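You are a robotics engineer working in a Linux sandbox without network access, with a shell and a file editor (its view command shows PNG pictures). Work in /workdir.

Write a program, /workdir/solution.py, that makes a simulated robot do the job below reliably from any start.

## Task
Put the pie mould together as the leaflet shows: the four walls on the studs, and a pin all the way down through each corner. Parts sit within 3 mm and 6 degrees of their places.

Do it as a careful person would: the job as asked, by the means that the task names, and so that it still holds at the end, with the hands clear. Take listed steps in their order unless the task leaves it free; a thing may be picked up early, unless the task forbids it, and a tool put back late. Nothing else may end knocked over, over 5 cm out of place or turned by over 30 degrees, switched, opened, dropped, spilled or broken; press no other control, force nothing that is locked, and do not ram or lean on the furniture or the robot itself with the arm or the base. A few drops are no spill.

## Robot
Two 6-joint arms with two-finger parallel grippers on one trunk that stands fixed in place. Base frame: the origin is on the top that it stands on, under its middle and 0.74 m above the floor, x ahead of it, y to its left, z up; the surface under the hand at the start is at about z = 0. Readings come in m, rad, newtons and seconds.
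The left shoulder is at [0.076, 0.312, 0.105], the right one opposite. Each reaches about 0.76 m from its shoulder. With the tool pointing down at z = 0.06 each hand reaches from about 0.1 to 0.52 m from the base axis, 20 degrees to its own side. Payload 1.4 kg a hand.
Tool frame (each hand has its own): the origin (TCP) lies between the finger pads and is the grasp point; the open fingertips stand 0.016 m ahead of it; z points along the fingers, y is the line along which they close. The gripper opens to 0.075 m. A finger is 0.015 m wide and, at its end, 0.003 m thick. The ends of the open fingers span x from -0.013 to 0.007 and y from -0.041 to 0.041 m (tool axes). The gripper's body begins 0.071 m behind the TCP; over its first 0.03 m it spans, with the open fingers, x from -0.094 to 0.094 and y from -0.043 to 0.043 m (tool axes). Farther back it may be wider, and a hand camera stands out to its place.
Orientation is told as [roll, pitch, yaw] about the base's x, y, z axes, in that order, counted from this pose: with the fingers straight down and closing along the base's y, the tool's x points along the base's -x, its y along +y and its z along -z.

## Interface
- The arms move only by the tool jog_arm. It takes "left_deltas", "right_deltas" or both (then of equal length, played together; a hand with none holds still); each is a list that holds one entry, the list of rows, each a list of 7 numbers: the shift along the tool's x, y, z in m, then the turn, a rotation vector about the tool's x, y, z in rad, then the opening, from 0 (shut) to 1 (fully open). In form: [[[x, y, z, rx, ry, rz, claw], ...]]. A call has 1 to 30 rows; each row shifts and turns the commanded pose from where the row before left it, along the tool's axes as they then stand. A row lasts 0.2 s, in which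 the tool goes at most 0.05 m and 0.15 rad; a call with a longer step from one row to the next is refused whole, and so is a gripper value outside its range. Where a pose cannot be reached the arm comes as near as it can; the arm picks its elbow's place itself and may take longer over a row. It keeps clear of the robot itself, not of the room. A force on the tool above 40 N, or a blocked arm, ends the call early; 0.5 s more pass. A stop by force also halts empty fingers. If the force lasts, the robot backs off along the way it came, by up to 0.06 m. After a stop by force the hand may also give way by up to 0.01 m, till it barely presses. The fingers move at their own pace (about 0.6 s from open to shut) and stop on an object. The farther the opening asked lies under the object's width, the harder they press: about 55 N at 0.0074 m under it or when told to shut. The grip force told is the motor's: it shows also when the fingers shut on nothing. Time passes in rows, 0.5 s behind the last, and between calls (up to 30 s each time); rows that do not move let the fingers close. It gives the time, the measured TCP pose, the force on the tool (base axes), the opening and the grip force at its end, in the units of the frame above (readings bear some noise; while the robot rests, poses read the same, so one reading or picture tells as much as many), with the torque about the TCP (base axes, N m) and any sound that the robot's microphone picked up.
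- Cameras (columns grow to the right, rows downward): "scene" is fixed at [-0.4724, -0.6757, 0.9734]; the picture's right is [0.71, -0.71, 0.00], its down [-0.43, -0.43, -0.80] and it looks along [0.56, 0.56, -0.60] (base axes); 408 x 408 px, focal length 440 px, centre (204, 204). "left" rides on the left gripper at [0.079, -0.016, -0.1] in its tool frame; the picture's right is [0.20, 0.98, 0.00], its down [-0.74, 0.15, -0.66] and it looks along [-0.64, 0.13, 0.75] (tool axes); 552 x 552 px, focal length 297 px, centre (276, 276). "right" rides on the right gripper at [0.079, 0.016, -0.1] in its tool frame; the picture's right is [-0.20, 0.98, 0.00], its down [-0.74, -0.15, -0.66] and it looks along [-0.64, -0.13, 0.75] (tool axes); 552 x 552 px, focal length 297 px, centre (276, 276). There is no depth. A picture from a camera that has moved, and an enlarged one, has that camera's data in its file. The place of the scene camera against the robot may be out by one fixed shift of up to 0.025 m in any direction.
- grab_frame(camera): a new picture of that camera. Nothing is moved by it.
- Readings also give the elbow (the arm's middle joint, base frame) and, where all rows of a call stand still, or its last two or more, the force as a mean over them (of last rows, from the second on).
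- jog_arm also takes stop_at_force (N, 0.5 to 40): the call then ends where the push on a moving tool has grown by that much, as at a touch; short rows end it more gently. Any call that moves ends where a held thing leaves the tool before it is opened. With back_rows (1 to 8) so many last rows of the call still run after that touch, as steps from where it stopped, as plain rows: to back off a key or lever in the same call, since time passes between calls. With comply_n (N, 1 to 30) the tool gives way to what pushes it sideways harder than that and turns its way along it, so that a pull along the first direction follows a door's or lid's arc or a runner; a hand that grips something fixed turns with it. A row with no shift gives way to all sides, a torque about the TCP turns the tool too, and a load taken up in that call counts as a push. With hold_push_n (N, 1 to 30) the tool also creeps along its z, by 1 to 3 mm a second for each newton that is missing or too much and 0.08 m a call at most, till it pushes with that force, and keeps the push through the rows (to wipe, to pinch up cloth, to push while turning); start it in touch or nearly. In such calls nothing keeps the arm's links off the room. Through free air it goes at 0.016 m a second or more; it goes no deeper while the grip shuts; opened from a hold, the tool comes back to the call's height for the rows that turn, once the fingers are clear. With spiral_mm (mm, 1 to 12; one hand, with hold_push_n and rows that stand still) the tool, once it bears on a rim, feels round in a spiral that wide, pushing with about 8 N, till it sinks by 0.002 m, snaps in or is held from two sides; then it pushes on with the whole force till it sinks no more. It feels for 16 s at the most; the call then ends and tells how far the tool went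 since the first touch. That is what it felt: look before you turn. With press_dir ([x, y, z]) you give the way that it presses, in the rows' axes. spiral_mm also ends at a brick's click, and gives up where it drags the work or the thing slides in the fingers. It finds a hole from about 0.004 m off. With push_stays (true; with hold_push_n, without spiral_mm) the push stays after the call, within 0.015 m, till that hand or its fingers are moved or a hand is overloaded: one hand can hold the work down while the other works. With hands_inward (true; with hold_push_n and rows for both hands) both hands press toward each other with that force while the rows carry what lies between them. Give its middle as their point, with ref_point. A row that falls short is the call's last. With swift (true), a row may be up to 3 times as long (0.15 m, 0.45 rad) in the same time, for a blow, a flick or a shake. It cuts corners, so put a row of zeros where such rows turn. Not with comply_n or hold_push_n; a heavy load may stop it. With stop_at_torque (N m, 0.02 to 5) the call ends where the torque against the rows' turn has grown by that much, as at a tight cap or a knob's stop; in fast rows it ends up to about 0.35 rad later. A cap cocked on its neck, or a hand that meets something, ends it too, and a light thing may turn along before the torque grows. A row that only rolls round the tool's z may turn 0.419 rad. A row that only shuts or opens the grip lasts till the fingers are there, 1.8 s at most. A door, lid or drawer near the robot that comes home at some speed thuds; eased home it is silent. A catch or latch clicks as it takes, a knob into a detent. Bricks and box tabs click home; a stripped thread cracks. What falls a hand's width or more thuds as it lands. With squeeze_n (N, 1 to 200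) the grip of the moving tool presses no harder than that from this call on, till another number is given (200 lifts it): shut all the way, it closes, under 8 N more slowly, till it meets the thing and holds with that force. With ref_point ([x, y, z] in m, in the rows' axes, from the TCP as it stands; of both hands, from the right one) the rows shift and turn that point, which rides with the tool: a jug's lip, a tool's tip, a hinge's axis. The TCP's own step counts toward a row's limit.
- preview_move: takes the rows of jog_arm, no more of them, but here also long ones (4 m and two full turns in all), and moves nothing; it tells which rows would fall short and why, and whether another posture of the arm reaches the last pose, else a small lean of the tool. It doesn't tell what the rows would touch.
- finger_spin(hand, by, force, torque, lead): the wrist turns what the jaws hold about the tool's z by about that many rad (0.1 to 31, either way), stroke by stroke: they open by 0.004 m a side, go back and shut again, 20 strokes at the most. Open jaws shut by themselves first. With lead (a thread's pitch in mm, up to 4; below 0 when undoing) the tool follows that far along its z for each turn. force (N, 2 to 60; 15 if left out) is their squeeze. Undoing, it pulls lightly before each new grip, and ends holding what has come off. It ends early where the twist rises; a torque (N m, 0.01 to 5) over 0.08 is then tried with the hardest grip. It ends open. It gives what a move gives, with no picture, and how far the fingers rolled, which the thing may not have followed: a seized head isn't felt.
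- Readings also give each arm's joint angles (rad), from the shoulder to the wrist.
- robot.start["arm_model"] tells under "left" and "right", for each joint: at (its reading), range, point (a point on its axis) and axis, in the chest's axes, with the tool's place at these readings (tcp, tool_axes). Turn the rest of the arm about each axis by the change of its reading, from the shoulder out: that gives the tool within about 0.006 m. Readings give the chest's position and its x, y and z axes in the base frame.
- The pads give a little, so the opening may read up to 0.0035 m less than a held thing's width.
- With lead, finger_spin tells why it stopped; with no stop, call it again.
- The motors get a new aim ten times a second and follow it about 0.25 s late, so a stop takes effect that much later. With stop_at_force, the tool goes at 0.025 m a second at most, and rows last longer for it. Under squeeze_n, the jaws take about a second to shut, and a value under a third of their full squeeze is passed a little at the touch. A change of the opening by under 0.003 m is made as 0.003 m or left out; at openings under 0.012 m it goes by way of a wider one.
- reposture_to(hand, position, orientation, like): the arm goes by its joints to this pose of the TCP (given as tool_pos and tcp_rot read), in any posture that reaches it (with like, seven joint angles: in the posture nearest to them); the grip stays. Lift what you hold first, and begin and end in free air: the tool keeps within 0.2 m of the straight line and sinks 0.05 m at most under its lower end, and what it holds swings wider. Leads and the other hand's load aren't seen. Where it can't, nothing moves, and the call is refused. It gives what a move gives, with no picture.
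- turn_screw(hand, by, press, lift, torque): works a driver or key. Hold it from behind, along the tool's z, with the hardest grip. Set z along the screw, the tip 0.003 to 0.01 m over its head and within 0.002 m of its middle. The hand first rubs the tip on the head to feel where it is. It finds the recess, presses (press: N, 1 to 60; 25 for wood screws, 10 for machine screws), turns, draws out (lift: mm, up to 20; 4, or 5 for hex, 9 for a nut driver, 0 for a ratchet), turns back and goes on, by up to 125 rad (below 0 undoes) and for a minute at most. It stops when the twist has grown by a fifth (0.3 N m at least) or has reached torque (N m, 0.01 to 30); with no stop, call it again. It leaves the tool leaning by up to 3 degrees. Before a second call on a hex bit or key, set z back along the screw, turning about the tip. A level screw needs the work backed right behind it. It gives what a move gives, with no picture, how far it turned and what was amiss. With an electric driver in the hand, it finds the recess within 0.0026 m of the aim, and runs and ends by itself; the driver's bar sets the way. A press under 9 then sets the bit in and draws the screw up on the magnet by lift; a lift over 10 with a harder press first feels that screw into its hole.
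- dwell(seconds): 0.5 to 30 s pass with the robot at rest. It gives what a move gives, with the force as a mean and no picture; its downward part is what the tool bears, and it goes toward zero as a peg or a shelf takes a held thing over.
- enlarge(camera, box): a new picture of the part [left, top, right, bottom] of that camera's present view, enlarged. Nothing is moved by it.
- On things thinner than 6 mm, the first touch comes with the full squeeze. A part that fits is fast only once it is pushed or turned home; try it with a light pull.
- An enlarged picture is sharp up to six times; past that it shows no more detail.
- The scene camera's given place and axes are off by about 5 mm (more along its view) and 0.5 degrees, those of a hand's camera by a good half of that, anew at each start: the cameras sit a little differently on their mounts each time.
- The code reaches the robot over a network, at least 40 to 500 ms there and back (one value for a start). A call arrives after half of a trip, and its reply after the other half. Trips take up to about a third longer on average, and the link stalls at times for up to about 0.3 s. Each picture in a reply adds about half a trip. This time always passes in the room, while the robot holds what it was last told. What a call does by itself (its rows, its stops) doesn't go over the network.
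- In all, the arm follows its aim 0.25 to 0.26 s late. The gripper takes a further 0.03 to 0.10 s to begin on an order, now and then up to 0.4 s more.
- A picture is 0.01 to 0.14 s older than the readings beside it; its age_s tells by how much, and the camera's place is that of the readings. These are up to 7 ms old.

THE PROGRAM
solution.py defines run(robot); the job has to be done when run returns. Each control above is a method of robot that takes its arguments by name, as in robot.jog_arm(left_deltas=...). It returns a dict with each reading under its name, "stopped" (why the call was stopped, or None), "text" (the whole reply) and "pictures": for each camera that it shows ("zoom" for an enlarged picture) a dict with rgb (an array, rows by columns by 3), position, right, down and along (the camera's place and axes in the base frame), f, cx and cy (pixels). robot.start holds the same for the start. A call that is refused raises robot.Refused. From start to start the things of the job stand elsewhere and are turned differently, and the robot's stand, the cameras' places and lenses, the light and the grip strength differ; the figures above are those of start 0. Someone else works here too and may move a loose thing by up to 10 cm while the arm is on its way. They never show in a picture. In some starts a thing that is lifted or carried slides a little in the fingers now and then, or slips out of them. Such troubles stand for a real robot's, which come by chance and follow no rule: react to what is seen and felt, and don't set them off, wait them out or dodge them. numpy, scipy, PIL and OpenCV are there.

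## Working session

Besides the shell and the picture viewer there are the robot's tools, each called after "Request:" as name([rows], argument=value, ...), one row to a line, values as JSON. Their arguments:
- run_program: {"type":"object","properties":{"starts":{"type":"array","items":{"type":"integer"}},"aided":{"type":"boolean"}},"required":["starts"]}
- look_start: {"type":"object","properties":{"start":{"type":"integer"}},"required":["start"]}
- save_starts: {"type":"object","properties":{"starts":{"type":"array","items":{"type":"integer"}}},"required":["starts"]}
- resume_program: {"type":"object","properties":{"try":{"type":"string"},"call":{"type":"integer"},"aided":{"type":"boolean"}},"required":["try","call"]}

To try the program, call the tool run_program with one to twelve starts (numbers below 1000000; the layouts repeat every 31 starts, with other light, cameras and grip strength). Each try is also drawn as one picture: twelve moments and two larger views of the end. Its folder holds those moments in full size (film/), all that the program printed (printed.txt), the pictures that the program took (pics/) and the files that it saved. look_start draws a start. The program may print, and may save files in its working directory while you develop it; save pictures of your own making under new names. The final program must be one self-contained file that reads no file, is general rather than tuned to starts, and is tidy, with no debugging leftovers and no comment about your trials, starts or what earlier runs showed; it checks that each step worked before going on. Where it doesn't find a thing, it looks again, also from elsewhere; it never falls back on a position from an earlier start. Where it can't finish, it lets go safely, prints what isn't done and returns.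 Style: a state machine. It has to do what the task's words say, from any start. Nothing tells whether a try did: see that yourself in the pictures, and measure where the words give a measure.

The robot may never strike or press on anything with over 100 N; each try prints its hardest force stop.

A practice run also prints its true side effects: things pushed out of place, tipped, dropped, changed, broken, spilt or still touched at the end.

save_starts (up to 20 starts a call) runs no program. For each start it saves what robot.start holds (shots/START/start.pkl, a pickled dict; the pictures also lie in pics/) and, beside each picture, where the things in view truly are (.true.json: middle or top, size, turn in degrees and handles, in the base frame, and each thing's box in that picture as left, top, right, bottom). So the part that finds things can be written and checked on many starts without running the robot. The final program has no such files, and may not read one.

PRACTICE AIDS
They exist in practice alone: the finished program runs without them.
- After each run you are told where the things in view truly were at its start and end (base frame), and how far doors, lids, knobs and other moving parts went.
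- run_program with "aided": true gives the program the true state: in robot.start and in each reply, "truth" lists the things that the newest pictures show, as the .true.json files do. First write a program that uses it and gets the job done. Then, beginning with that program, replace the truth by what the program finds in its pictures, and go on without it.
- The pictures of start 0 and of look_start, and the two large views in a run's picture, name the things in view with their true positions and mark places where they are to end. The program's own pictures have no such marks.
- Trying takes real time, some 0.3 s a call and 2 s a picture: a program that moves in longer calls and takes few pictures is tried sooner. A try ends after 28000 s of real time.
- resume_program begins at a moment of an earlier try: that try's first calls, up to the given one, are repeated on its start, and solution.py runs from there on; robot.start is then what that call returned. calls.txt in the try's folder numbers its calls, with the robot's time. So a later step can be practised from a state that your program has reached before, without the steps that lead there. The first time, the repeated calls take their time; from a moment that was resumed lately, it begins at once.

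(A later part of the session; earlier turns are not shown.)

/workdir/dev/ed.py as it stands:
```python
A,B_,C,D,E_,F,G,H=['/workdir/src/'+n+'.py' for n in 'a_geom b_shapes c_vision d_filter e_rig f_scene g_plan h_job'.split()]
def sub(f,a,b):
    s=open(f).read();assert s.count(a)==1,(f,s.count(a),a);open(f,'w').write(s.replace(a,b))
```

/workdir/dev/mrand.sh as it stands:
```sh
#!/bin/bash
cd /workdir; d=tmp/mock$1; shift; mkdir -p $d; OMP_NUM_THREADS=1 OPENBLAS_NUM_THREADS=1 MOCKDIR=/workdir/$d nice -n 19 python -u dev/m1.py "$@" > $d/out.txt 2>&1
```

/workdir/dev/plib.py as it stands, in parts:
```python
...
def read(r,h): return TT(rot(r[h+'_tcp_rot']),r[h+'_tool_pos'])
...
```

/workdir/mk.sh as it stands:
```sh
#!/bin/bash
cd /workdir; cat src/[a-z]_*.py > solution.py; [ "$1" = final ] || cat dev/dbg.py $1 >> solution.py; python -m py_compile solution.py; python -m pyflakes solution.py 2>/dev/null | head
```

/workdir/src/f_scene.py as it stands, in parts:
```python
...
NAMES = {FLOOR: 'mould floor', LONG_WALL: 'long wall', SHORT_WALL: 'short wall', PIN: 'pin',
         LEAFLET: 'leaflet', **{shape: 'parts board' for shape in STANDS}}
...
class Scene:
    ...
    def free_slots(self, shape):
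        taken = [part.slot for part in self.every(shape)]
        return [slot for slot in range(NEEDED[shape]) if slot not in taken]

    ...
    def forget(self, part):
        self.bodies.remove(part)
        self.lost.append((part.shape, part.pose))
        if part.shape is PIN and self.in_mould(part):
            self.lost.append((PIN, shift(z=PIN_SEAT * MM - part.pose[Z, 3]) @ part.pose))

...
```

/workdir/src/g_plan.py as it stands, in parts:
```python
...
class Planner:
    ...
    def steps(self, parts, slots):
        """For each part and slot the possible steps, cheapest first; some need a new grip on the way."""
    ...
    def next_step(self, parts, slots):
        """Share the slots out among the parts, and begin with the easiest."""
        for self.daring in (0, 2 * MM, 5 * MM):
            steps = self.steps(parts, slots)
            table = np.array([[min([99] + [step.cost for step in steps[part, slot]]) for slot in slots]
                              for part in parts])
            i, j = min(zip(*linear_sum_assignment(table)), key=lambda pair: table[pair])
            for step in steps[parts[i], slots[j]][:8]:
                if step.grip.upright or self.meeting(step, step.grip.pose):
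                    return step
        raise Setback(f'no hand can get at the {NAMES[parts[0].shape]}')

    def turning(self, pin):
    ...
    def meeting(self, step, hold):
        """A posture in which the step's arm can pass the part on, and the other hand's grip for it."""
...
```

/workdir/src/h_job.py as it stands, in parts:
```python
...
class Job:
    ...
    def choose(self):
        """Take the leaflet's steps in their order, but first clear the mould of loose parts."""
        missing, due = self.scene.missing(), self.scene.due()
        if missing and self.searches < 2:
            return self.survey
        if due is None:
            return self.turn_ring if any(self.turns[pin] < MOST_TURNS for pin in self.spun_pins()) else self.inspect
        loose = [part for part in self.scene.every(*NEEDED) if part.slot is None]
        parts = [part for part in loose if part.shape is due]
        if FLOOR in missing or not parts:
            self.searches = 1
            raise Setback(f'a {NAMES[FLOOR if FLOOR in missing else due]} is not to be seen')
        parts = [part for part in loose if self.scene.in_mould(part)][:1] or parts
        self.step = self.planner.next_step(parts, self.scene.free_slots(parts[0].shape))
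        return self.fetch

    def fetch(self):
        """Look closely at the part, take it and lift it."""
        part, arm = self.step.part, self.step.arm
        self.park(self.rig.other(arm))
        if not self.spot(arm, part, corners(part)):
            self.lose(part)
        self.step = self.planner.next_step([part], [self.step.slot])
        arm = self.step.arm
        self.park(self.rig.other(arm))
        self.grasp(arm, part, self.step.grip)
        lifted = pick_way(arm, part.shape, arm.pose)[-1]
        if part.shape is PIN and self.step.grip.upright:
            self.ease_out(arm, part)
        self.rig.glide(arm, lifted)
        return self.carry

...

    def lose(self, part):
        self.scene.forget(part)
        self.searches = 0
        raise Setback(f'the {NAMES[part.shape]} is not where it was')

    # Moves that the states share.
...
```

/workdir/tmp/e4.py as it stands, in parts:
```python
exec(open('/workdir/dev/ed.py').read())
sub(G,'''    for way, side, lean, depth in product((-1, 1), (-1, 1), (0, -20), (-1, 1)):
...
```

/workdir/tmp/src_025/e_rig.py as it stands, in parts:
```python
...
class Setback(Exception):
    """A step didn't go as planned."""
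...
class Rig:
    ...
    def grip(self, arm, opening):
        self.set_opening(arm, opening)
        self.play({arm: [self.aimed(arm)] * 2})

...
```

```bash
cd /workdir; cat src/e_rig.py src/f_scene.py
```

```text
# ------------------------------------------------------------------ driving the robot

JOINT_STICTION = np.array([2.5, 4.0, 7.0, 5.0, 2.0, 2.5]) * 1e-3
JOINT_LEEWAY = np.array([0.005, 0.3, 0.18, 0.005, 0.005, 0.005])


class Setback(Exception):
    """A step didn't go as planned."""


class NoWay(Setback):
    """No way was found, and nothing has moved."""


class Cramped(Setback):
    """An arm stopped short to keep clear of the robot itself."""


def between(A, B, share):
    step = to_twist(inv(A) @ B)
    return A @ from_twist(step * share)


def size_of(T):
    """How far and by what angle a motion goes."""
    twist = to_twist(T)
    return norm(twist[:3]), norm(twist[3:])


def read_tool(reply, name):
    rotation = Rotation.from_euler('xyz', reply[name + '_tcp_rot'])
    return pose(rotation, reply[name + '_tool_pos']) @ TOOL_DOWN


def read_camera(picture):
    axes = np.transpose([picture['right'], picture['down'], picture['along']])
    return pose(Rotation.from_matrix(axes), picture['position'])


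class Rig:
    """Turns joint paths into rows, and keeps the arms' readings up to date."""

    def __init__(self, robot, belief):
        self.robot, self.arms = robot, []
        # An arm's aim is what it was told, less the trim that makes up for its sag.
        self.told, self.aim, self.claw, self.width, self.skew = {}, {}, {}, {}, {}
        for name, side in SIDES.items():
            tool = read_tool(robot.start, name)
            arm = Arm(belief, name, inverse(side, tool))
            self.arms.append(arm)
            self.told[arm], self.aim[arm], self.claw[arm], self.width[arm] = tool, tool, 1.0, FULL_OPENING
            # A camera's given place is off from the tool's readings by a fixed shift and turn.
            given, meant = read_camera(robot.start['pictures'][name]), tool @ MOUNTS[name]
            self.skew[arm] = meant[:3, :3] @ given[:3, :3].T, meant[:3, 3] - given[:3, 3]

    def other(self, arm):
        return self.arms[1 - self.arms.index(arm)]

    def state(self):
        return [(arm.q, arm.opening) for arm in self.arms]

    def restore(self, state):
        for arm, (q, opening) in zip(self.arms, state):
            arm.moved_to(q)
            arm.opening = opening

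    def aimed(self, arm):
        return inverse(arm.side, self.aim[arm])

    def drop_trim(self, arm):
        self.aim[arm] = self.told[arm]

    def _rows(self, arm, postures, pace):
        """Tool poses, one for each row, that pass through the postures."""
        poses, q = [], self.aimed(arm)
        for goal in postures:
            for count in range(1, 500):
                stretch = forward(arm.side, np.linspace(q, goal, count + 1))
                sizes = np.array([size_of(step) for step in inv(stretch[:-1]) @ stretch[1:]])
                if (sizes < np.multiply(pace, (0.048, 0.145))).all():
                    break
            poses, q = poses + list(stretch[1:]), goal
        return poses

    def play(self, paths, pace=1.0):
        """Move arms together through lists of postures; if they get cramped, go back a little."""
        poses = {arm: self._rows(arm, path, pace) for arm, path in paths.items()}
        trails = {arm: inverse(arm.side, np.array([self.aim[arm], *own])) for arm, own in poses.items()}
        try:
            self._send(poses)
        except Cramped:
            ways = {arm: trail[norm(trail - arm.q).argmin()::-1][:4] for arm, trail in trails.items()}
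            self._send({arm: self._rows(arm, way, pace) for arm, way in ways.items()})
            raise

    def _send(self, poses):
        length = max(map(len, poses.values()))
        for first in range(0, length, 30):
            deltas = {}
            for arm, own in poses.items():
                rows = []
                for i in range(first, min(first + 30, length)):
                    target = own[min(i, len(own) - 1)]
                    step = to_twist(inv(self.aim[arm]) @ target)
                    rows.append([*step.tolist(), self.claw[arm]])
                    self.aim[arm], self.told[arm] = target, self.told[arm] @ from_twist(step)
                deltas[arm.name + '_deltas'] = [rows]
            reply = self.robot.jog_arm(**deltas)
            self._take_in(reply)
            trouble = reply['stopped'] or next((key for key in reply if 'reach' in key), None)
            if trouble:
                for arm in poses:
                    self.aim[arm] = self.told[arm] = read_tool(reply, arm.name)
                raise (Cramped if 'reach' in trouble or 'body' in trouble else Setback)(trouble)

    def _take_in(self, reply):
        for arm in self.arms:
            arm.moved_to(inverse(arm.side, read_tool(reply, arm.name)))
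            self.width[arm] = reply[arm.name + '_grip_width']
            arm.opening = max(self.width[arm], 0 if arm.load is None else 3 * MM)

    def line(self, arm, T, step=0.01):
        """Postures along the straight way from the aim to the true tool pose T."""
        start = arm.pose_at(self.aimed(arm))
        far, angle = size_of(inv(start) @ T)
        count = int(max(far / step, angle / (6 * step))) + 1
        postures = arm.solve(np.array([between(start, T, (i + 1) / count) for i in range(count)]))
        if joint_room(postures, JOINT_LEEWAY).min() < 0:
            raise Setback(f'the {arm.name} arm cannot reach that far')
        return postures

    def glide(self, arm, T, step=0.01):
        """Go straight to T, leading each joint by what its friction would leave it behind."""
        postures = self.line(arm, T, step)
        lead = JOINT_STICTION * np.tanh((postures[-1] - arm.q) / 0.003)
        self.play({arm: [*(postures + lead), postures[-1] + lead, postures[-1]]})

    def rock(self, arm, pivot, rise):
        """Raise the tool while it wobbles about a point."""
        phase, pivot = np.linspace(0, 4 * np.pi, 13), shift(*pivot)
        wobble = turn(X, 2 * DEG * np.cos(phase)) @ turn(Y, 2 * DEG * np.sin(phase))
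        postures = arm.solve(shift(z=rise * phase / phase[-1]) @ pivot @ wobble @ inv(pivot) @ arm.pose)
        self.play({arm: np.clip(postures[np.isfinite(postures).all(1)], JOINT_LOW + 0.02, JOINT_HIGH - 0.02)})

    def miss(self, arm, T, points):
        """How far points that ride with the tool are from where they would be with it at T."""
        return apply(arm.pose, points) - apply(T, points)

    def settle(self, arm, T, points, tolerance):
        """Glide to T again and again, trimming the aim, until the readings agree."""
        miss = self.miss(arm, T, points)
        for attempt in range(4):
            if norm(miss * (1, 1, 0.6)).max() < tolerance:
                break
            self.glide(arm, T)
            before, miss = miss, self.miss(arm, T, points)
            if attempt and min(before[:, Z].mean(), miss[:, Z].mean()) > 5 * MM:
                raise Setback(f'the {arm.name} hand does not get down')
            share = np.interp(norm(miss.mean(0)), (3 * MM, 9 * MM), (0.35, 0.7))
            self.aim[arm] = between(self.aim[arm], forward(arm.side, arm.q), share)

    def set_opening(self, arm, opening):
        """The fingers go there with the arm's next move."""
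        self.claw[arm] = float(np.clip(opening / FULL_OPENING, 0, 1))
        arm.opening = max(arm.opening, min(opening, FULL_OPENING))

    def grip(self, arm, opening):
        self.set_opening(arm, opening)
        self.play({arm: [self.aimed(arm)] * 2})

    def holds(self, arm):
        return self.claw[arm] == 0 and self.width[arm] > 1.2 * MM

    def lens(self, arm):
        picture = self.robot.start['pictures'][arm.name]
        return Lens(arm.camera.pose, picture['f'], (picture['cx'], picture['cy']), len(picture['rgb']))

    def picture(self, arm, box=None):
        if box is None:
            picture = self.robot.grab_frame(camera=arm.name)['pictures'][arm.name]
        else:
            picture = self.robot.enlarge(camera=arm.name, box=box)['pictures']['zoom']
        camera, (skew, offset) = read_camera(picture), self.skew[arm]
        camera[:3, :3], camera[:3, 3] = skew @ camera[:3, :3], camera[:3, 3] + offset
        arm.moved_to(inverse(arm.side, camera @ inv(MOUNTS[arm.name])))
        return picture


# ------------------------------------------------------------------ finding and following things

NEEDED = {LONG_WALL: 2, SHORT_WALL: 2, PIN: 4}
NAMES = {FLOOR: 'mould floor', LONG_WALL: 'long wall', SHORT_WALL: 'short wall', PIN: 'pin',
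         LEAFLET: 'leaflet', **{shape: 'parts board' for shape in STANDS}}
# How the parts stand or lie on a level surface, and (roll, pitch) where an edge props them up.
TILTS = {LONG_WALL: (0, 90, -100), SHORT_WALL: (0, 90, -95), PIN: (93,)}
PROPPED = {LONG_WALL: [(roll, pitch) for roll in (-14, 0, 14, 90, -100) for pitch in (-5, 5)],
           SHORT_WALL: [(-14, 0), (14, 0), (0, -12), (0, 12), (75, 0), (107, 0), (-80, 0), (-110, 0)],
           PIN: [(80, 0), (105, 0)]}
TABLE_AREA = np.array([(0.08, -0.62), (0.68, 0.72)])
FINEST_ZOOM = 3 / MM

# How far a part may be off when it sits in its place, when it has stuck on its way down and when it
# lies askew; how a thing may be pushed over the table, and how it may slide between the pads.
SEATED = {LONG_WALL: spread((0.6, 0.6, 0.15), (0.5, 0.1, 0.6)),
          SHORT_WALL: spread((0.6, 0.6, 0.15), (0.8, 0.3, 1.8)), PIN: spread((0.9, 0.9, 0.3), (1, 1, 8))}
STUCK = {LONG_WALL: spread((1.5, 1.5, 4), (3, 2, 1)), SHORT_WALL: spread((1.5, 1.5, 4), (3, 4, 2)),
         PIN: spread((0.1, 0.1, 6), 0.1)}
ASKEW, TWIRLED = spread(3, 4), spread(0.5, (0.5, 0.5, 20))
PUSHED, SLID = spread((8, 8, 0.3), (0.1, 0.1, 6)), spread((3.5, 0.1, 3.5), (0.2, 6, 0.2))


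def resting(shape, roll, pitch=0):
    """The pose of a shape that is tilted so far and rests with its middle over the origin."""
    T = turn(Y, pitch * DEG) @ turn(X, roll * DEG) @ shift(*-shape.extent.mean(0))
    return shift(z=-(apply(T, shape.points)[:, Z] - abs(shape.radius)).min()) @ T


def corners(body):
    return apply(body.pose, body.shape.corners)


def evidence(fit):
    return (fit.quality - 0.33) * np.sqrt(fit.count)


class Scene:
    """The bodies whose places are known, and the looking that keeps them known."""

    def __init__(self, robot):
        self.belief, self.rng = Belief(), np.random.default_rng(0)
        self.rig, self.bodies, self.lost = Rig(robot, self.belief), [], []

    @property
    def floor(self):
        return self.every(FLOOR)[0]

    def every(self, *shapes):
        return [body for body in self.bodies if body.shape in shapes]

    def besides(self, *bodies):
        return [body for body in self.bodies if body not in bodies]

    def fitted(self):
        return [body for body in self.bodies if body.slot is not None]

    def missing(self):
        return [shape for shape in NAMES if len(self.every(shape)) < NEEDED.get(shape, 1)]

    def free_slots(self, shape):
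        taken = [part.slot for part in self.every(shape)]
        return [slot for slot in range(NEEDED[shape]) if slot not in taken]

    def due(self):
        """The kind of part that the leaflet asks for next."""
        return next(filter(self.free_slots, NEEDED), None)

    def in_mould(self, part):
        points = apply(inv(self.floor.pose) @ part.pose, part.shape.points)
        return (abs(points[:, :2]) < FLOOR.extent[1, :2]).all(1).any()

    def boards_under(self, part):
        boards = self.every(*STANDS)
        return [board for board in boards if (abs((inv(board.pose) @ part.pose)[:2, 3]) < 0.13).all()]

    def add(self, shape, T, cov):
        self.bodies.append(Body(self.belief, None, T, cov, shape))
        return self.bodies[-1]

    def forget(self, part):
        self.bodies.remove(part)
        self.lost.append((part.shape, part.pose))
        if part.shape is PIN and self.in_mould(part):
            self.lost.append((PIN, shift(z=PIN_SEAT * MM - part.pose[Z, 3]) @ part.pose))

    def berth(self, part, holder, places, lenience):
        """Which of the places in the holder's frame the part is at, if any."""
        points = SEAT_POINTS[part.shape]
        misses = apply(inv(holder.pose) @ part.pose, points) - apply(places, points)
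        misses[..., Z] *= np.where(misses[..., Z] < 0, 0.4, 1)
        found = np.flatnonzero((norm(misses / (2.8 * MM, 2.8 * MM, 2 * MM)) < lenience).all(1))
        return int(found[0]) if len(found) else None

    def seat(self, part, lenience=1.0):
        """Tie a part to the slot or the post in which it is seen to sit."""
        holders = [(self.floor, SLOTS[part.shape])]
        holders += [(board, STANDS[board.shape]) for board in self.every(*STANDS) if part.shape is PIN]
        for holder, places in holders:
            index = self.berth(part, holder, places, lenience)
            if index is not None:
                spin = heading(inv(holder.pose @ places[index]) @ part.pose) * (part.shape is PIN)
                self.belief.put(part, holder, places[index] @ turn(Z, spin), SEATED[part.shape])
                part.slot = index if holder is self.floor else None

    def hinge_walls(self, place):
        """The fitted walls whose knuckles take a pin at this place."""
        return [wall for wall in self.fitted() if wall.shape in WALLS and (inv(wall.local) @ place)[Y, 3] > 0]

    def lead_in(self, place, walls):
        """How far beside its place a pin meets the knuckles of these walls, as they stand."""
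        offsets = []
        for wall in walls:
            along, up = (CORNER[Y], WALL_TOP) if wall.shape is SHORT_WALL else (CORNER[X], WALL_TOP / 2)
            mouths = apply(wall.local, np.array([(x, KNUCKLE_OUT, up) for x in (-along, along)]) * MM)
            offsets.append(min(mouths[:, :2] - place[:2, 3], key=norm))
        return np.mean(offsets, 0) if offsets else np.zeros(2)

    # Following known things.

    def mask_robot(self, lens, arm):
        lens.pose = arm.camera.pose
        lens.uncover()
        for each in self.rig.arms:
            links = arm_balls(each.side, each.q + each.error, body_balls(each.side))
            lens.cover([apply(each.pose, piece) for piece in hand_pieces(each.opening)],
                       carry(each.stand.pose, links[:LINK_BALLS] if each is arm else links))

    def looks_of(self, body):
        """The shape to match for a body, and the bodies that may hide it."""
        parts = self.fitted() if body.shape is FLOOR else []
        return Assembly(body, parts) if parts else body.shape, self.besides(body, *parts)

    def foresee(self, arm, q, bodies):
        """What a picture from this posture would tell about each of the bodies."""
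        present, arm.q = arm.q, q
        lens = self.rig.lens(arm)
        self.mask_robot(lens, arm)
        outlines = [Outline(lens, body.shape, body.pose, self.besides(body)) for body in bodies]
        arm.q = present
        return [(outline.pull.T * outline.trust(0.5)) @ outline.pull for outline in outlines]

    def capture(self, arm, points=None):
        """A picture, enlarged around the points where they fill little of it."""
        box = None
        if points is not None:
            lens, seen = self.rig.lens(arm), apply(inv(arm.camera.pose), points)
            pixels, scale = lens.pixels(seen), lens.f / max(seen[:, Z].mean(), 0.05)
            side = max(np.ptp(pixels, axis=0).max() + 0.09 * scale, lens.size * scale / FINEST_ZOOM)
            if side < 0.75 * lens.size:
                corner = np.clip((pixels.min(0) + pixels.max(0) - side) / 2, 0, lens.size - side).astype(int)
                box = [*corner.tolist(), *(corner + int(side)).tolist()]
        view = View(self.rig.picture(arm, box), arm, self.rig.state())
        self.mask_robot(view, arm)
        return view

    def observe(self, view, body, may_move=True):
        """Fit a body in a view and learn from it."""
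        camera, (shape, screens) = view.arm.camera, self.looks_of(body)
        view.pose = camera.pose
        slack = self._slack(view, body) if may_move else None
        if slack is not None and body.parent in self.rig.arms:
            self.belief.loosen(body, slack / 100)
        cov = 2 * self.belief.doubt(camera, body) + spread(0.4, 0.3)
        fit = fit_shape([view], shape, body.pose, cov, screens, self.rng)
        # The less likely the pose that was found, the clearer its edges have to be.
        change = to_twist(inv(body.pose) @ fit.pose)
        fit.quality -= np.clip(0.01 * (change @ np.linalg.solve(cov, change) - 6), 0, 0.1)
        if slack is not None and fit.count > 12 and fit.quality < 0.66:
            near = fit_shape([view], shape, body.pose, cov + slack, screens, self.rng)
            rivals = [near] if near.quality > max(fit.quality + 0.07, 0.49) else []
            if max(fit.quality, near.quality) < 0.55:
                far = [fit_shape([view], shape, T, cov + slack / 2, screens, self.rng)
                       for T in self._far_guesses(view, body)]
                rivals += [other for other in far if other.quality > max(fit.quality + 0.12, 0.5)
                           and other.count > 0.3 * len(body.shape.points)
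                           and self._has_room(body.shape, other.pose, screens)]
            rivals = [other for other in rivals if other.count > 0.6 * fit.count]
            if rivals:
                fit = max(rivals, key=evidence)
                body.local = body.local @ inv(body.pose) @ fit.pose
                self.belief.loosen(body, slack)
                if body.shape is FLOOR:
                    view.arm.stumble()
        if fit.seen:
            self.belief.fuse(camera, body, fit)
        return fit

    def sits(self, view, part):
        """Whether a view shows the part all the way down, though the fit starts from higher up."""
        view.pose, points = view.arm.camera.pose, SEAT_POINTS[part.shape]
        cov = self.belief.doubt(view.arm.camera, part) + spread(0.4, 0.3) + STUCK[part.shape]
        fit = fit_shape([view], part.shape, part.pose @ shift(z=4 * MM), cov, self.besides(part), self.rng)
        miss = apply(inv(self.floor.pose) @ fit.pose, points) - apply(part.local, points)
        return fit.seen and miss[:, Z].max() < 2.5 * MM and norm(miss[:, :2]).max() < 3 * MM

    def _slack(self, view, body):
        """How a body may have moved since it was last seen, if the view can tell."""
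        if body.parent is None:
            pushed = transfer(PUSHED, inv(body.pose) @ shift(*corners(body).mean(0)))
            return pushed + ASKEW / 2 if body.shape in NEEDED else pushed
        if body.parent in self.rig.arms:
            return None if body.shape is PIN and body.parent is view.arm else transfer(SLID, inv(body.local))
        if body.parent is self.floor and body.slot is None:
            return ASKEW
        return TWIRLED if body.shape is PIN else None

    def _far_guesses(self, view, body):
        """Where a body may be that has swung in the fingers, turned in its hole or been moved."""
        if body.parent in self.rig.arms:
            return body.parent.pose @ turn(Y, np.array([-40, -18, 18, 40]) * DEG) @ body.local
        if body.parent is not None:
            return body.pose @ turn(Z, np.array([-45, 45, 90]) * DEG) if body.shape is PIN else []
        centre = corners(body).mean(0)[:2]
        chart = Chart([view], centre - 0.13, centre + 0.13)
        return [T for _, T in chart.search(body.shape, shift(*-centre) @ body.pose, 0, 3, 75 * DEG)]

    # Finding missing things.

    def review(self, views, bodies, may_move=False):
        """Go through earlier views again, to learn where their cameras were."""
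        present = self.rig.state()
        for view in views:
            self.rig.restore(view.state)
            view.pose = view.arm.camera.pose
            for body in bodies:
                if len(Outline(view, body.shape, body.pose).weight) > 70:
                    self.observe(view, body, may_move)
            self.mask_robot(view, view.arm)
        self.rig.restore(present)

    def discover(self, views):
        """Add the missing things that the views show, the large ones first."""
        known = FLOOR not in self.missing()
        if not known and not self._find_floor(views):
            return
        self.review(views, self.every(FLOOR, *STANDS), known)
        boards = [shape for shape in STANDS if shape in self.missing()]
        if boards:
            chart = self._chart(views)
            guesses = [(shape, T) for shape in boards for _, T in chart.search(shape, np.eye(4), 0, 3)]
            self._admit(views, guesses, spread((8, 8, 0.3), (0.05, 0.05, 2)), 2 * PUSHED)
            self.review(views, self.every(FLOOR, *STANDS))
        if LEAFLET in self.missing():
            guesses = [(LEAFLET, T) for _, T in self._chart(views).search(LEAFLET, LEAFLET_REST, 0.5, 2)]
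            self._admit(views, guesses, spread((8, 25, 4), 2), spread(4, 1))
        self._find_parts(views, WALLS)
        if PIN in self.missing():
            holes = [T for board in self.every(*STANDS) for T in board.pose @ STANDS[board.shape]]
            spins = SPINS[:6] if known else SPINS[:1]
            guesses = [(PIN, T) for hole in holes for T in hole @ spins if self._has_room(PIN, T, self.bodies)]
            self._admit(views, guesses, spread(2, (2, 2, 8)), spread(2, 3))
        self._find_parts(views, (PIN,))

    def _find_floor(self, views):
        """The arms' errors aren't known yet, so each view is searched on its own."""
        found = []
        for view in views:
            _, T = Chart([view], *TABLE_AREA).search(FLOOR, np.eye(4), 0.4, 1)[0]
            found.append(fit_shape([view], FLOOR, T, spread(12, 4), (), self.rng))
            if sum(evidence(fit) > 4 for fit in found) > 1:
                break
        fit = max(found, key=evidence)
        if evidence(fit) > 3:
            T = shift(*fit.pose[:2, 3]) @ turn(Z, heading(fit.pose))
            return self.add(FLOOR, T, spread((25, 25, 0.3), (0.05, 0.05, 5)))

    def _find_parts(self, views, shapes, propped=False):
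        """Search again after each find, as the edges of a clear part may have outshone another."""
        shapes = [shape for shape in shapes if shape in self.missing()]
        if not shapes:
            return
        chart, guesses = self._chart(views), [(shape, T) for shape, T in self.lost if shape in shapes][-2:]
        for shape in shapes:
            rests = [shift(z=z) @ resting(shape, tilt) for tilt in TILTS[shape] for z in (0, BOARD_TOP * MM)]
            rests += [resting(shape, *tilts) for tilts in PROPPED[shape] if propped]
            found = [guess for rest in rests for guess in chart.search(shape, rest, 0, 4)]
            guesses += [(shape, T) for _, T in sorted(found, key=lambda guess: -guess[0])[:2 * len(rests) + 4]]
        known = len(self.bodies)
        self._admit(views, guesses, spread(4, 3.5), spread(2.5, 2), 1.5 if propped else 3)
        if len(self.bodies) > known or not propped:
            self._find_parts(views, shapes, True)

    def _chart(self, views):
        """A chart without the edges that known bodies account for."""
        for view in views:
            for body in self.bodies:
                if body.shape is LEAFLET:
                    view.cover([corners(body)])
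                else:
                    view.cover_edges(Outline(view, body.shape, body.pose, self.besides(body)))
        return Chart(views, *TABLE_AREA)

    def _admit(self, views, guesses, doubt, cov, least=1.5):
        """Fit each guess to all views, and add the clearest that have room among the known bodies."""
        fits = [(shape, fit_shape(views, shape, T, doubt, self.bodies, self.rng)) for shape, T in guesses]
        for shape, fit in fits:
            if shape not in NEEDED:
                apart = [fit_shape([view], shape, fit.pose, spread(5, 1), self.bodies, self.rng)
                         for view in views]
                fit.quality = np.average([f.quality for f in apart], weights=[f.count + 1e-9 for f in apart])
        for shape, fit in sorted(fits, key=lambda pair: -evidence(pair[1])):
            if shape in self.missing() and evidence(fit) > least and self._has_room(shape, fit.pose, self.bodies):
                body = self.add(shape, fit.pose, cov)
                if shape in NEEDED:
                    self.seat(body, 2.5)

    def _has_room(self, shape, T, bodies):
        points = shape.points[shape.points[:, Z] > -0.025]
        for body in bodies:
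            own = apply(inv(body.pose) @ T, points)
            low, high = body.shape.extent
            if body.shape is shape or (body.slot is None and (shape in NEEDED) == (body.shape in NEEDED)):
                clash = ((own > low - 2 * MM) & (own < high + 2 * MM)).all(1)
            else:
                clash = body.shape.distance(own) < -3.5 * MM
            if clash.mean() > 0.06:
                return False
        return shape not in NEEDED or apply(T, points)[:, Z].min() > -8 * MM
```

```bash
cd /workdir; ./mk.sh; cat dev/m1.py; cat dev/inject.py; (dev/mrand.sh A 30 0 2 4 18 27 &) ; (dev/mrand.sh B 1035 1041 1052 26 1077 1090 &); sleep 1; echo started
```

```text
exec(open('/workdir/dev/mock.py').read())
import os;os.chdir(os.environ.get('MOCKDIR','/workdir/tmp'));exec(open('/workdir/dev/dbg.py').read())
G={}
wrap(Job,'reach_for',None,lambda j,arm,part,g:G.__setitem__(arm,g.width))
wrap(Job,'let_go',None,lambda j,arm,o:G.__setitem__(arm,0))
Scene.sits=lambda sc,v,p:(log('   spin',nm(p),round(heading(p.local)/DEG)),True)[1]
def selfgap(side,q,claw):
    q=q*(side,1,1,1,side,side);b=arm_balls(1,q,hand_balls(1,claw*.075));nf=len(finger_balls(.075));U=joint_frames(1,q)[1]@turn(Y,q[1])
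    pts=np.vstack([apply(U,np.array([(0,y,z) for z in (0,.05,.1) for y in (-.02,.02)])),[(.06,.3,.035)]]);hb=b[LINK_BALLS:]
    d=cdist(hb[:,:3],pts)-hb[:,3:]-[.035,.035,.038,.038,.033,.033,.083]
    d[:20]+=.0073;d[20:nf]-=.012;d[nf:nf+16]-=.027
    return d.min()
class Bot:
    class Refused(Exception):pass
    def __init__(s,n):
        s.start=pickle.load(open(f'/workdir/shots/{n%31}/start.pkl','rb'));s.T={h:read_tool(s.start,h) for h in SIDES};s.w={h:.075 for h in SIDES};s.t=0
    def jog_arm(s,**k):
        for h in SIDES:
            for r in k.get(h+'_deltas',[[]])[0]:
                assert norm(np.array(r[:3]))<.05 and norm(np.array(r[3:6]))<.15;s.T[h]=s.T[h]@from_twist(np.array(r[:6]));s.w[h]=r[6]*.075
                g=selfgap(SIDES[h],inverse(SIDES[h],s.T[h]),r[6])
                o=[k for k in SIDES if k!=h][0];b1=arm_balls(SIDES[h],inverse(SIDES[h],s.T[h]),hand_balls(SIDES[h],s.w[h]));b2=arm_balls(SIDES[o],inverse(SIDES[o],s.T[o]),hand_balls(SIDES[o],s.w[o]))
                d=cdist(b1[:,:3],b2[:,:3])-b1[:,3:]-b2[:,3];d=min(d[:LINK_BALLS].min(),d[:,:LINK_BALLS].min())
                if d<.04:log('   ARMS',h,round(d,3))
                if g<.004:log('   SELF',h,round(g,3),inverse(SIDES[h],s.T[h]).round(2))
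        s.t+=.2*max(len(k.get(h+'_deltas',[[]])[0]) for h in SIDES)+.8;o=dict(stopped=None,time_s=s.t)
        for a in JOB.rig.arms:
            h=a.name;o.update({h+'_tool_pos':s.T[h][:3,3],h+'_tcp_rot':Rotation.from_matrix((s.T[h]@inv(TOOL_DOWN))[:3,:3]).as_euler('xyz'),h+'_grip_width':max(s.w[h],G.get(a,0)),h+'_contact_force':[0,0,0],h+'_gripper_force':0})
        return o
def picture(rig,arm,box=None):return rig.robot.start['pictures'][arm.name]
Rig.picture=picture
def observe(sc,v,b,slack=None):
    n=len(Outline(v,b.shape,b.pose,sc.besides(b)).weight);log('   see',v.arm.name[0],nm(b),n);return Fit(b.pose,0,0,1,n)
Scene.observe=observe
for n in map(int,sys.argv[1:]):
    def discover(sc,views):
        if not sc.bodies:
            for b in mock(n).bodies:sc.add(b.shape,b.pose,spread(1,1))
            for b in sc.every(PIN):sc.seat(b)
    Scene.discover=discover;Scene.missing=lambda sc:[] if sc.bodies else [FLOOR];log('=====',n);t0=time.time();B=Bot(n);run(B);_print(n,'sim',round(B.t),'cpu',round(time.time()-t0),'pics',len(DUMP));DUMP.clear()


# ---- development: drop parts on purpose, to try the recovery
class Proxy(Proxy):
    def __init__(s,r):
        super().__init__(r);s.rng=np.random.default_rng(int(abs(r.start['pictures']['left']['position'][0])*1e6)+int(r.start['pictures']['left']['rgb'].sum()))
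        s.plan={};s.count=Counter();s.last=None;s.ctx=None
        for sh,n in NEEDED.items():
            if sh is PIN or s.rng.random()<.6:s.plan[sh,int(s.rng.integers(n))]=str(s.rng.choice(WHERE))
        log('INJECT',{(NAMES[k[0]],k[1]):v for k,v in s.plan.items()})
    def jog_arm(s,**k):
        send=Proxy.__mro__[1].__getattr__(s,'jog_arm')
        for arm in JOB.rig.arms:
            n=arm.name+'_deltas'
            if arm.load and n in k:
                sh=arm.load.shape;idx=(sh,NEEDED[sh]-len(JOB.scene.free_slots(sh)));w=s.plan.get(idx)
                st=[f.name for f in traceback.extract_stack()];rows=k[n][0]
                hit=(w=='lift' and 'fetch' in st and 'ease_out' not in st and 'glide' in st) or (w=='carry' and 'line_up' in st and 'travel' in st and len(rows)>4) or (w=='hover' and 'line_up' in st and 'settle' in st)
                if hit:
                    del s.plan[idx];cut=max(1,int(len(rows)*s.rng.uniform(*((.3,.8) if w!='carry' else (.15,.8)))))
                    r=send(**{n:[rows[:cut]+[[0]*6+[.2]]*2+[[0]*7]*3]});r=dict(r);r['stopped']='INJECTED %s: the held thing left the tool'%w;return r
        return send(**k)
WHERE=['lift','lift','carry','hover']
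started
```

```bash
cd /workdir; sleep 420; cat tmp/mockA/out.txt tmp/mockB/out.txt; grep -c -E "SELF|ARMS" tmp/mockA/log.txt tmp/mockB/log.txt; cat dev/lying.py
```

```text
The pie mould is put together.
30 sim 416 cpu 85 pics 95
The pie mould is put together.
0 sim 406 cpu 70 pics 95
The pie mould is put together.
2 sim 447 cpu 125 pics 100
The pie mould is put together.
4 sim 427 cpu 68 pics 95
The pie mould is put together.
1035 sim 414 cpu 90 pics 95
The pie mould is put together.
1041 sim 493 cpu 128 pics 108
The pie mould is put together.
1052 sim 435 cpu 95 pics 100
The pie mould is put together.
26 sim 440 cpu 69 pics 97
tmp/mockA/log.txt:0
tmp/mockB/log.txt:0
exec(open('/workdir/dev/mock.py').read())
rng=np.random.default_rng(int(sys.argv[1]));mode=sys.argv[2];res=[]
for k in range(int(sys.argv[3])):
    s=int(rng.integers(31));sc=mock(s);P=Planner(sc);fl=sc.floor
    for sh in WALLS:
        for i,b in enumerate(sc.every(sh)):sc.belief.put(b,fl,SLOTS[sh][i],SEATED[sh]);b.slot=i
    pins=sc.every(PIN);p=pins[rng.integers(4)];c=p.pose[:2,3]
    for b in pins:
        if b is not p:sc.bodies.remove(b)
    for _ in range(5000):
        R=turn(Z,rng.uniform(0,6.3))@resting(PIN,93)
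        if mode=='post':T=shift(*(c+rng.normal(0,.03,2)),.012)@R
        elif mode=='in':T=fl.pose@shift(rng.uniform(-.06,.06),rng.uniform(-.03,.03),.0095)@R
        else:T=fl.pose@shift(rng.uniform(-.18,.18),rng.uniform(-.12,.12))@R
        if body_gaps(carry(T,np.c_[PIN.points,abs(PIN.radius)])+(0,0,.001,0),sc.besides(p)).min()>0:break
    sc.belief.put(p,None,T,spread(1,1))
    try:st=P.next_step([p],[int(rng.integers(4))]);res.append('%.0f/%.0f'%(st.cost,P.daring*1000))
    except Setback:res.append('NO')
print(mode,' '.join(res))
```

```bash
cd /workdir; sed -e "s/except Setback:res.append('NO')/except Setback:res.append('NO');print(s,'pos',T[:3,3].round(3),'tip',apply(T,AIM_POINTS[PIN])[0].round(3),'in floor',(inv(fl.pose)@T)[:3,3].round(3),apply(inv(fl.pose)@T,AIM_POINTS[PIN])[0].round(3),[float(P.pick_costs(a,p,T).min().round(1)) for a in sc.rig.arms])/" dev/lying.py > dev/lying2.py; time python dev/lying2.py 3 near 20; cat tmp/mockA/out.txt tmp/mockB/out.txt | tail -22
```

```text
near 14/0 14/0 14/0 14/0 13/0 14/0 14/0 14/0 14/0 14/0 14/0 13/0 13/0 14/0 15/0 14/0 14/0 13/0 13/0 13/0
The pie mould is put together.
30 sim 416 cpu 85 pics 95
The pie mould is put together.
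0 sim 406 cpu 70 pics 95
The pie mould is put together.
2 sim 447 cpu 125 pics 100
The pie mould is put together.
4 sim 427 cpu 68 pics 95
The pie mould is put together.
18 sim 438 cpu 108 pics 100
The pie mould is put together.
1035 sim 414 cpu 90 pics 95
The pie mould is put together.
1041 sim 493 cpu 128 pics 108
The pie mould is put together.
1052 sim 435 cpu 95 pics 100
The pie mould is put together.
26 sim 440 cpu 69 pics 97
real	0m26.488s
user	0m32.915s
sys	0m1.353s
```

```bash
cd /workdir; time python dev/lying2.py 1 near 25; python dev/lying2.py 2 near 25;  cat tmp/mockA/out.txt tmp/mockB/out.txt | tail -22
```

```text
30 pos [0.075 0.014 0.005] tip [ 0.052 -0.049  0.008] in floor [-0.153  0.024  0.004] [-0.152 -0.043  0.008] [inf, inf]
30 pos [ 0.008 -0.06   0.005] tip [ 0.063 -0.021  0.008] in floor [-0.188 -0.069  0.004] [-0.152 -0.013  0.008] [inf, inf]
near 13/0 14/0 14/0 15/0 14/0 15/0 14/0 14/0 13/0 13/0 NO 14/0 13/0 14/0 13/0 NO 14/0 13/0 14/0 14/0 15/0 15/0 14/0 13/0 14/0
18 pos [ 0.106 -0.019  0.005] tip [0.043 0.003 0.008] in floor [-0.142  0.095  0.004] [-0.185  0.147  0.008] [inf, inf]
near 14/0 14/0 14/0 14/0 14/0 14/0 NO 14/0 15/0 14/0 13/0 13/0 14/0 14/0 13/0 13/0 14/0 14/0 13/0 14/0 15/0 15/0 14/0 13/0 14/0
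The pie mould is put together.
30 sim 416 cpu 85 pics 95
The pie mould is put together.
0 sim 406 cpu 70 pics 95
The pie mould is put together.
2 sim 447 cpu 125 pics 100
The pie mould is put together.
4 sim 427 cpu 68 pics 95
The pie mould is put together.
18 sim 438 cpu 108 pics 100
The pie mould is put together.
1035 sim 414 cpu 90 pics 95
The pie mould is put together.
1041 sim 493 cpu 128 pics 108
The pie mould is put together.
1052 sim 435 cpu 95 pics 100
The pie mould is put together.
26 sim 440 cpu 69 pics 97
real	0m31.362s
user	0m40.325s
sys	0m1.673s
```

```bash
cd /workdir; cat > tmp/e5.py <<'EOF'
exec(open('/workdir/dev/ed.py').read())
sub(G,'''            i, j = min(zip(*linear_sum_assignment(table)), key=lambda pair: table[pair])
            for step in steps[parts[i], slots[j]][:8]:
                if step.grip.upright or self.meeting(step, step.grip.pose):
                    return step
        raise Setback(f'no hand can get at the {NAMES[parts[0].shape]}')
''','''            for i, j in sorted(zip(*linear_sum_assignment(table)), key=lambda pair: table[pair]):
                for step in steps[parts[i], slots[j]][:8]:
                    if step.grip.upright or self.meeting(step, step.grip.pose):
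                        return step
        return None
''')
sub(H,'''        self.step = self.planner.next_step(parts, self.scene.free_slots(parts[0].shape))
        return self.fetch
''','''        self.plan(parts, self.scene.free_slots(parts[0].shape))
        return self.fetch
''')
sub(H,'''        self.step = self.planner.next_step([part], [self.step.slot])
''','''        self.plan([part], [self.step.slot])
''')
sub(H,'''    def lose(self, part):
        self.scene.forget(part)
        self.searches = 0
        raise Setback(f'the {NAMES[part.shape]} is not where it was')
''','''    def plan(self, parts, slots):
        self.step = self.planner.next_step(parts, slots)
        if self.step is None:
            self.lose(parts[0], 'lies where no hand can get at it')

    def lose(self, part, trouble='is not where it was'):
        """Forget a part, so that it is searched for anew."""
        self.scene.forget(part)
        self.searches = 0
        raise Setback(f'the {NAMES[part.shape]} {trouble}')
''')
EOF
python tmp/e5.py; cat dev/dbg.py; sed -i "s/try:st=P.next_step(\[p\],\[int(rng.integers(4))\]);res/try:st=P.next_step([p],[int(rng.integers(4))]);res/; s/except Setback:/except AttributeError:/" dev/lying.py dev/lying2.py; cat tmp/mockA/out.txt tmp/mockB/out.txt | tail -22
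```

```text
# ---- development logging
import pickle, time, traceback
LOG=open('log.txt','w');DUMP=[];CLOCK=[0.];TR={}
def log(*a):print('%6.1f'%CLOCK[0],*a,file=LOG,flush=True)
def tw(T):return ' '.join('%.1f'%v for v in to_twist(T)/[MM,MM,MM,DEG,DEG,DEG])
def nm(b):return NAMES[b.shape].replace('mould ','').replace(' wall','')+str(b.block[0]//6-8)
def key(sh):return [k for k in NAMES].index(sh)
def wrap(cls,name,after=None,before=None):
    f=getattr(cls,name)
    def g(*a,**k):
        x=before(*a,**k) if before else None
        r=f(*a,**k)
        if after:after(r,x,*a,**k)
        return r
    g.__name__=name;setattr(cls,name,g)
def _cap(v,x,sc,arm,points=None):
    v.n=len(DUMP);DUMP.append(dict(png=cv2.imencode('.png',v.rgb)[1],f=v.f,c=v.centre+.5,free=cv2.imencode('.png',v.free)[1],arm=arm.name,state=v.state,t=CLOCK[0],truth=TR.get('t'),obs=[]))
wrap(Scene,'capture',_cap)
def _ob0(sc,v,b,slack=None):return b.pose,v.arm.camera.pose,sc.belief.doubt(v.arm.camera,b),[(key(o.shape),o.pose) for o in sc.besides(b)],[(key(o.shape),o.local) for o in sc.fitted()]
QUIET=[False]
def _ob(f,x,sc,v,b,slack=None):
    DUMP[v.n]['obs'].append(dict(shape=key(b.shape),prior=x[0],cam=x[1],cov=x[2],screens=x[3],fitted=x[4],pose=f.pose,q=f.quality,n=f.count,slack=slack,held=isinstance(b.parent,Arm)))
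    if not QUIET[0]:log('   v%d %s x%.1f %s q%.2f n%d%s d[%s]'%(v.n,v.arm.name[0],v.f/297,nm(b),f.quality,f.count,'' if f.seen else ' UNSEEN',tw(inv(x[0])@f.pose)),('hold[%s]'%tw(b.local@JOB.step.grip.pose)) if isinstance(b.parent,Arm) else '')
wrap(Scene,'observe',_ob,_ob0)
def _d1(r,x,sc,*a,**k):
    QUIET[0]=False
    for b in sc.bodies:log('   found',nm(b),corners(b).mean(0).round(3),'yaw %.0f tilt %.0f'%(heading(b.pose)/DEG,np.arctan2(b.pose[2,1],b.pose[2,2])/DEG),b.slot,'on',b.parent and nm(b.parent))
wrap(Scene,'discover',_d1,lambda *a,**k:QUIET.__setitem__(0,True))
def _ti(r,x,rig,reply):
    CLOCK[0]=reply['time_s'];rig.last=reply
    if reply['stopped']:log('   STOP',reply['stopped'])
wrap(Rig,'_take_in',_ti)
def _gl(r,x,rig,arm,T,*a,**k):log('   glide',arm.name[0],'miss',((arm.pose-T)[:3,3]*1000).round(1),'%.1fdeg'%(size_of(inv(T)@arm.pose)[1]/DEG),'F',np.round(rig.last[arm.name+'_contact_force']))
wrap(Rig,'glide',_gl)
wrap(Job,'grasp',None,lambda j,arm,part,g:log('  grasp',arm.name,nm(part),'grip[%s]'%tw(g.pose),g.opening,'up' if g.upright else 'gnd' if g.grounded else 'flange'))
wrap(Rig,'grip',lambda r,x,rig,arm,o,**k:log('   grip',arm.name[0],o,'->',rig.last[arm.name+'_grip_width'],rig.last[arm.name+'_gripper_force']))
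wrap(Planner,'turning',lambda r,x,p,pin:log('  turning none') if not r else log('  turning',nm(pin),'spin %.0f'%(heading(pin.local)/DEG),r[0].name,'grip[%s]'%tw(r[1].pose),r[1].opening,'by %.0f'%(r[2]/DEG)))
wrap(Planner,'route',lambda r,x,p,arm,goal:log('   route',arm.name[0],len(r),goal.round(2)))
def _so(r,x,sc,part,holder,places,*a):
    if holder.shape is FLOOR and not QUIET[0]:T=inv(holder.pose)@part.pose;S=min(places,key=lambda S:norm((S-T)[:3,3]));log('   berth',nm(part),r,tw(inv(S)@T))
wrap(Scene,'berth',_so)
_fs=fit_shape;LF=[None]
def fit_shape(*a):LF[0]=_fs(*a);return LF[0]
def _sits(r,x,sc,v,p):
    f=LF[0];log('   sits v%d'%v.n,nm(p),r,'q%.2f n%d d[%s] spin %.0f'%(f.quality,f.count,tw(inv(p.pose)@f.pose),heading(p.local)/DEG))
    DUMP[v.n]['obs'].append(dict(shape=key(p.shape),prior=p.pose,cam=v.pose,cov=None,screens=[(key(o.shape),o.pose) for o in sc.besides(p)],fitted=[],pose=f.pose,q=f.quality,n=f.count,slack=None,held=False))
wrap(Scene,'sits',_sits)
def _st(name):
    def b(j):
        s=j.step;log(name.upper(),*([nm(s.part),s.arm.name,'slot',s.slot,'cost %.1f'%s.cost,'grip[%s]'%tw(s.grip.pose),s.grip.opening] if s and name in('fetch','line_up','hand_over','set_aside') else []))
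    return b
for _n in('survey','fetch','hand_over','set_aside','line_up','lower','check','turn_ring','inspect','recover','give_up','finish'):wrap(Job,_n,None,_st(_n))
_print=print
def print(*a,**k):
    if 'file' not in k:log('PRINT',*a)
    _print(*a,**k)
class Proxy:
    def __init__(s,r):s.r=r;s.start=r.start;s.Refused=r.Refused;s.n=0
    def __getattr__(s,name):
        def call(**k):
            r=getattr(s.r,name)(**k);s.n+=1;TR['t']=r.get('truth')
            if 'sound' in r.get('text','').lower() or 'hear' in r.get('text','').lower():log('   SOUND',[l for l in r['text'].splitlines() if 'sound' in l.lower() or 'hear' in l.lower()])
            return r
        return call
def run(robot):
    global JOB
    JOB=Job(Proxy(robot))
    try:JOB.run()
    except Exception:log(traceback.format_exc());_print(traceback.format_exc()[-600:])
    finally:
        log('cpu',time.process_time());pickle.dump(DUMP,open('dump.pkl','wb'))
The pie mould is put together.
30 sim 416 cpu 85 pics 95
The pie mould is put together.
0 sim 406 cpu 70 pics 95
The pie mould is put together.
2 sim 447 cpu 125 pics 100
The pie mould is put together.
4 sim 427 cpu 68 pics 95
The pie mould is put together.
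18 sim 438 cpu 108 pics 100
The pie mould is put together.
1035 sim 414 cpu 90 pics 95
The pie mould is put together.
1041 sim 493 cpu 128 pics 108
The pie mould is put together.
1052 sim 435 cpu 95 pics 100
The pie mould is put together.
26 sim 440 cpu 69 pics 97
The pie mould is put together.
1077 sim 402 cpu 153 pics 96
```

```bash
cd /workdir; ps aux | grep m1.py | head; tail -5 tmp/mockA/log.txt; tail -3 tmp/mockA/out.txt; tail -3 tmp/mockB/out.txt
```

```text
agent    10551  0.0  0.0   4320  2636 ?        S    01:40   0:00 grep m1.py
 105.6    route l 1 [-0.04  0.27  1.61  1.09  0.4  -1.85]
 110.8    see l short2 178
 110.8    route r 1 [ 0.71  0.41  1.01  0.97 -0.38 -0.1 ]
 115.2    see r short2 230
 115.2   grasp right short2 grip[-6.0 0.4 53.5 173.9 0.0 -46.6] 0.034 up
4 sim 427 cpu 68 pics 95
The pie mould is put together.
18 sim 438 cpu 108 pics 100
26 sim 440 cpu 69 pics 97
The pie mould is put together.
1077 sim 402 cpu 153 pics 96
```

```bash
cd /workdir; sleep 45; ./mk.sh dev/inject.py; tail -2 tmp/mockA/out.txt tmp/mockB/out.txt 2>/dev/null || (tail -n 2 tmp/mockA/out.txt; tail -n 2 tmp/mockB/out.txt)
```

```text
The pie mould is put together.
27 sim 426 cpu 132 pics 99
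The pie mould is put together.
1090 sim 394 cpu 52 pics 91
```

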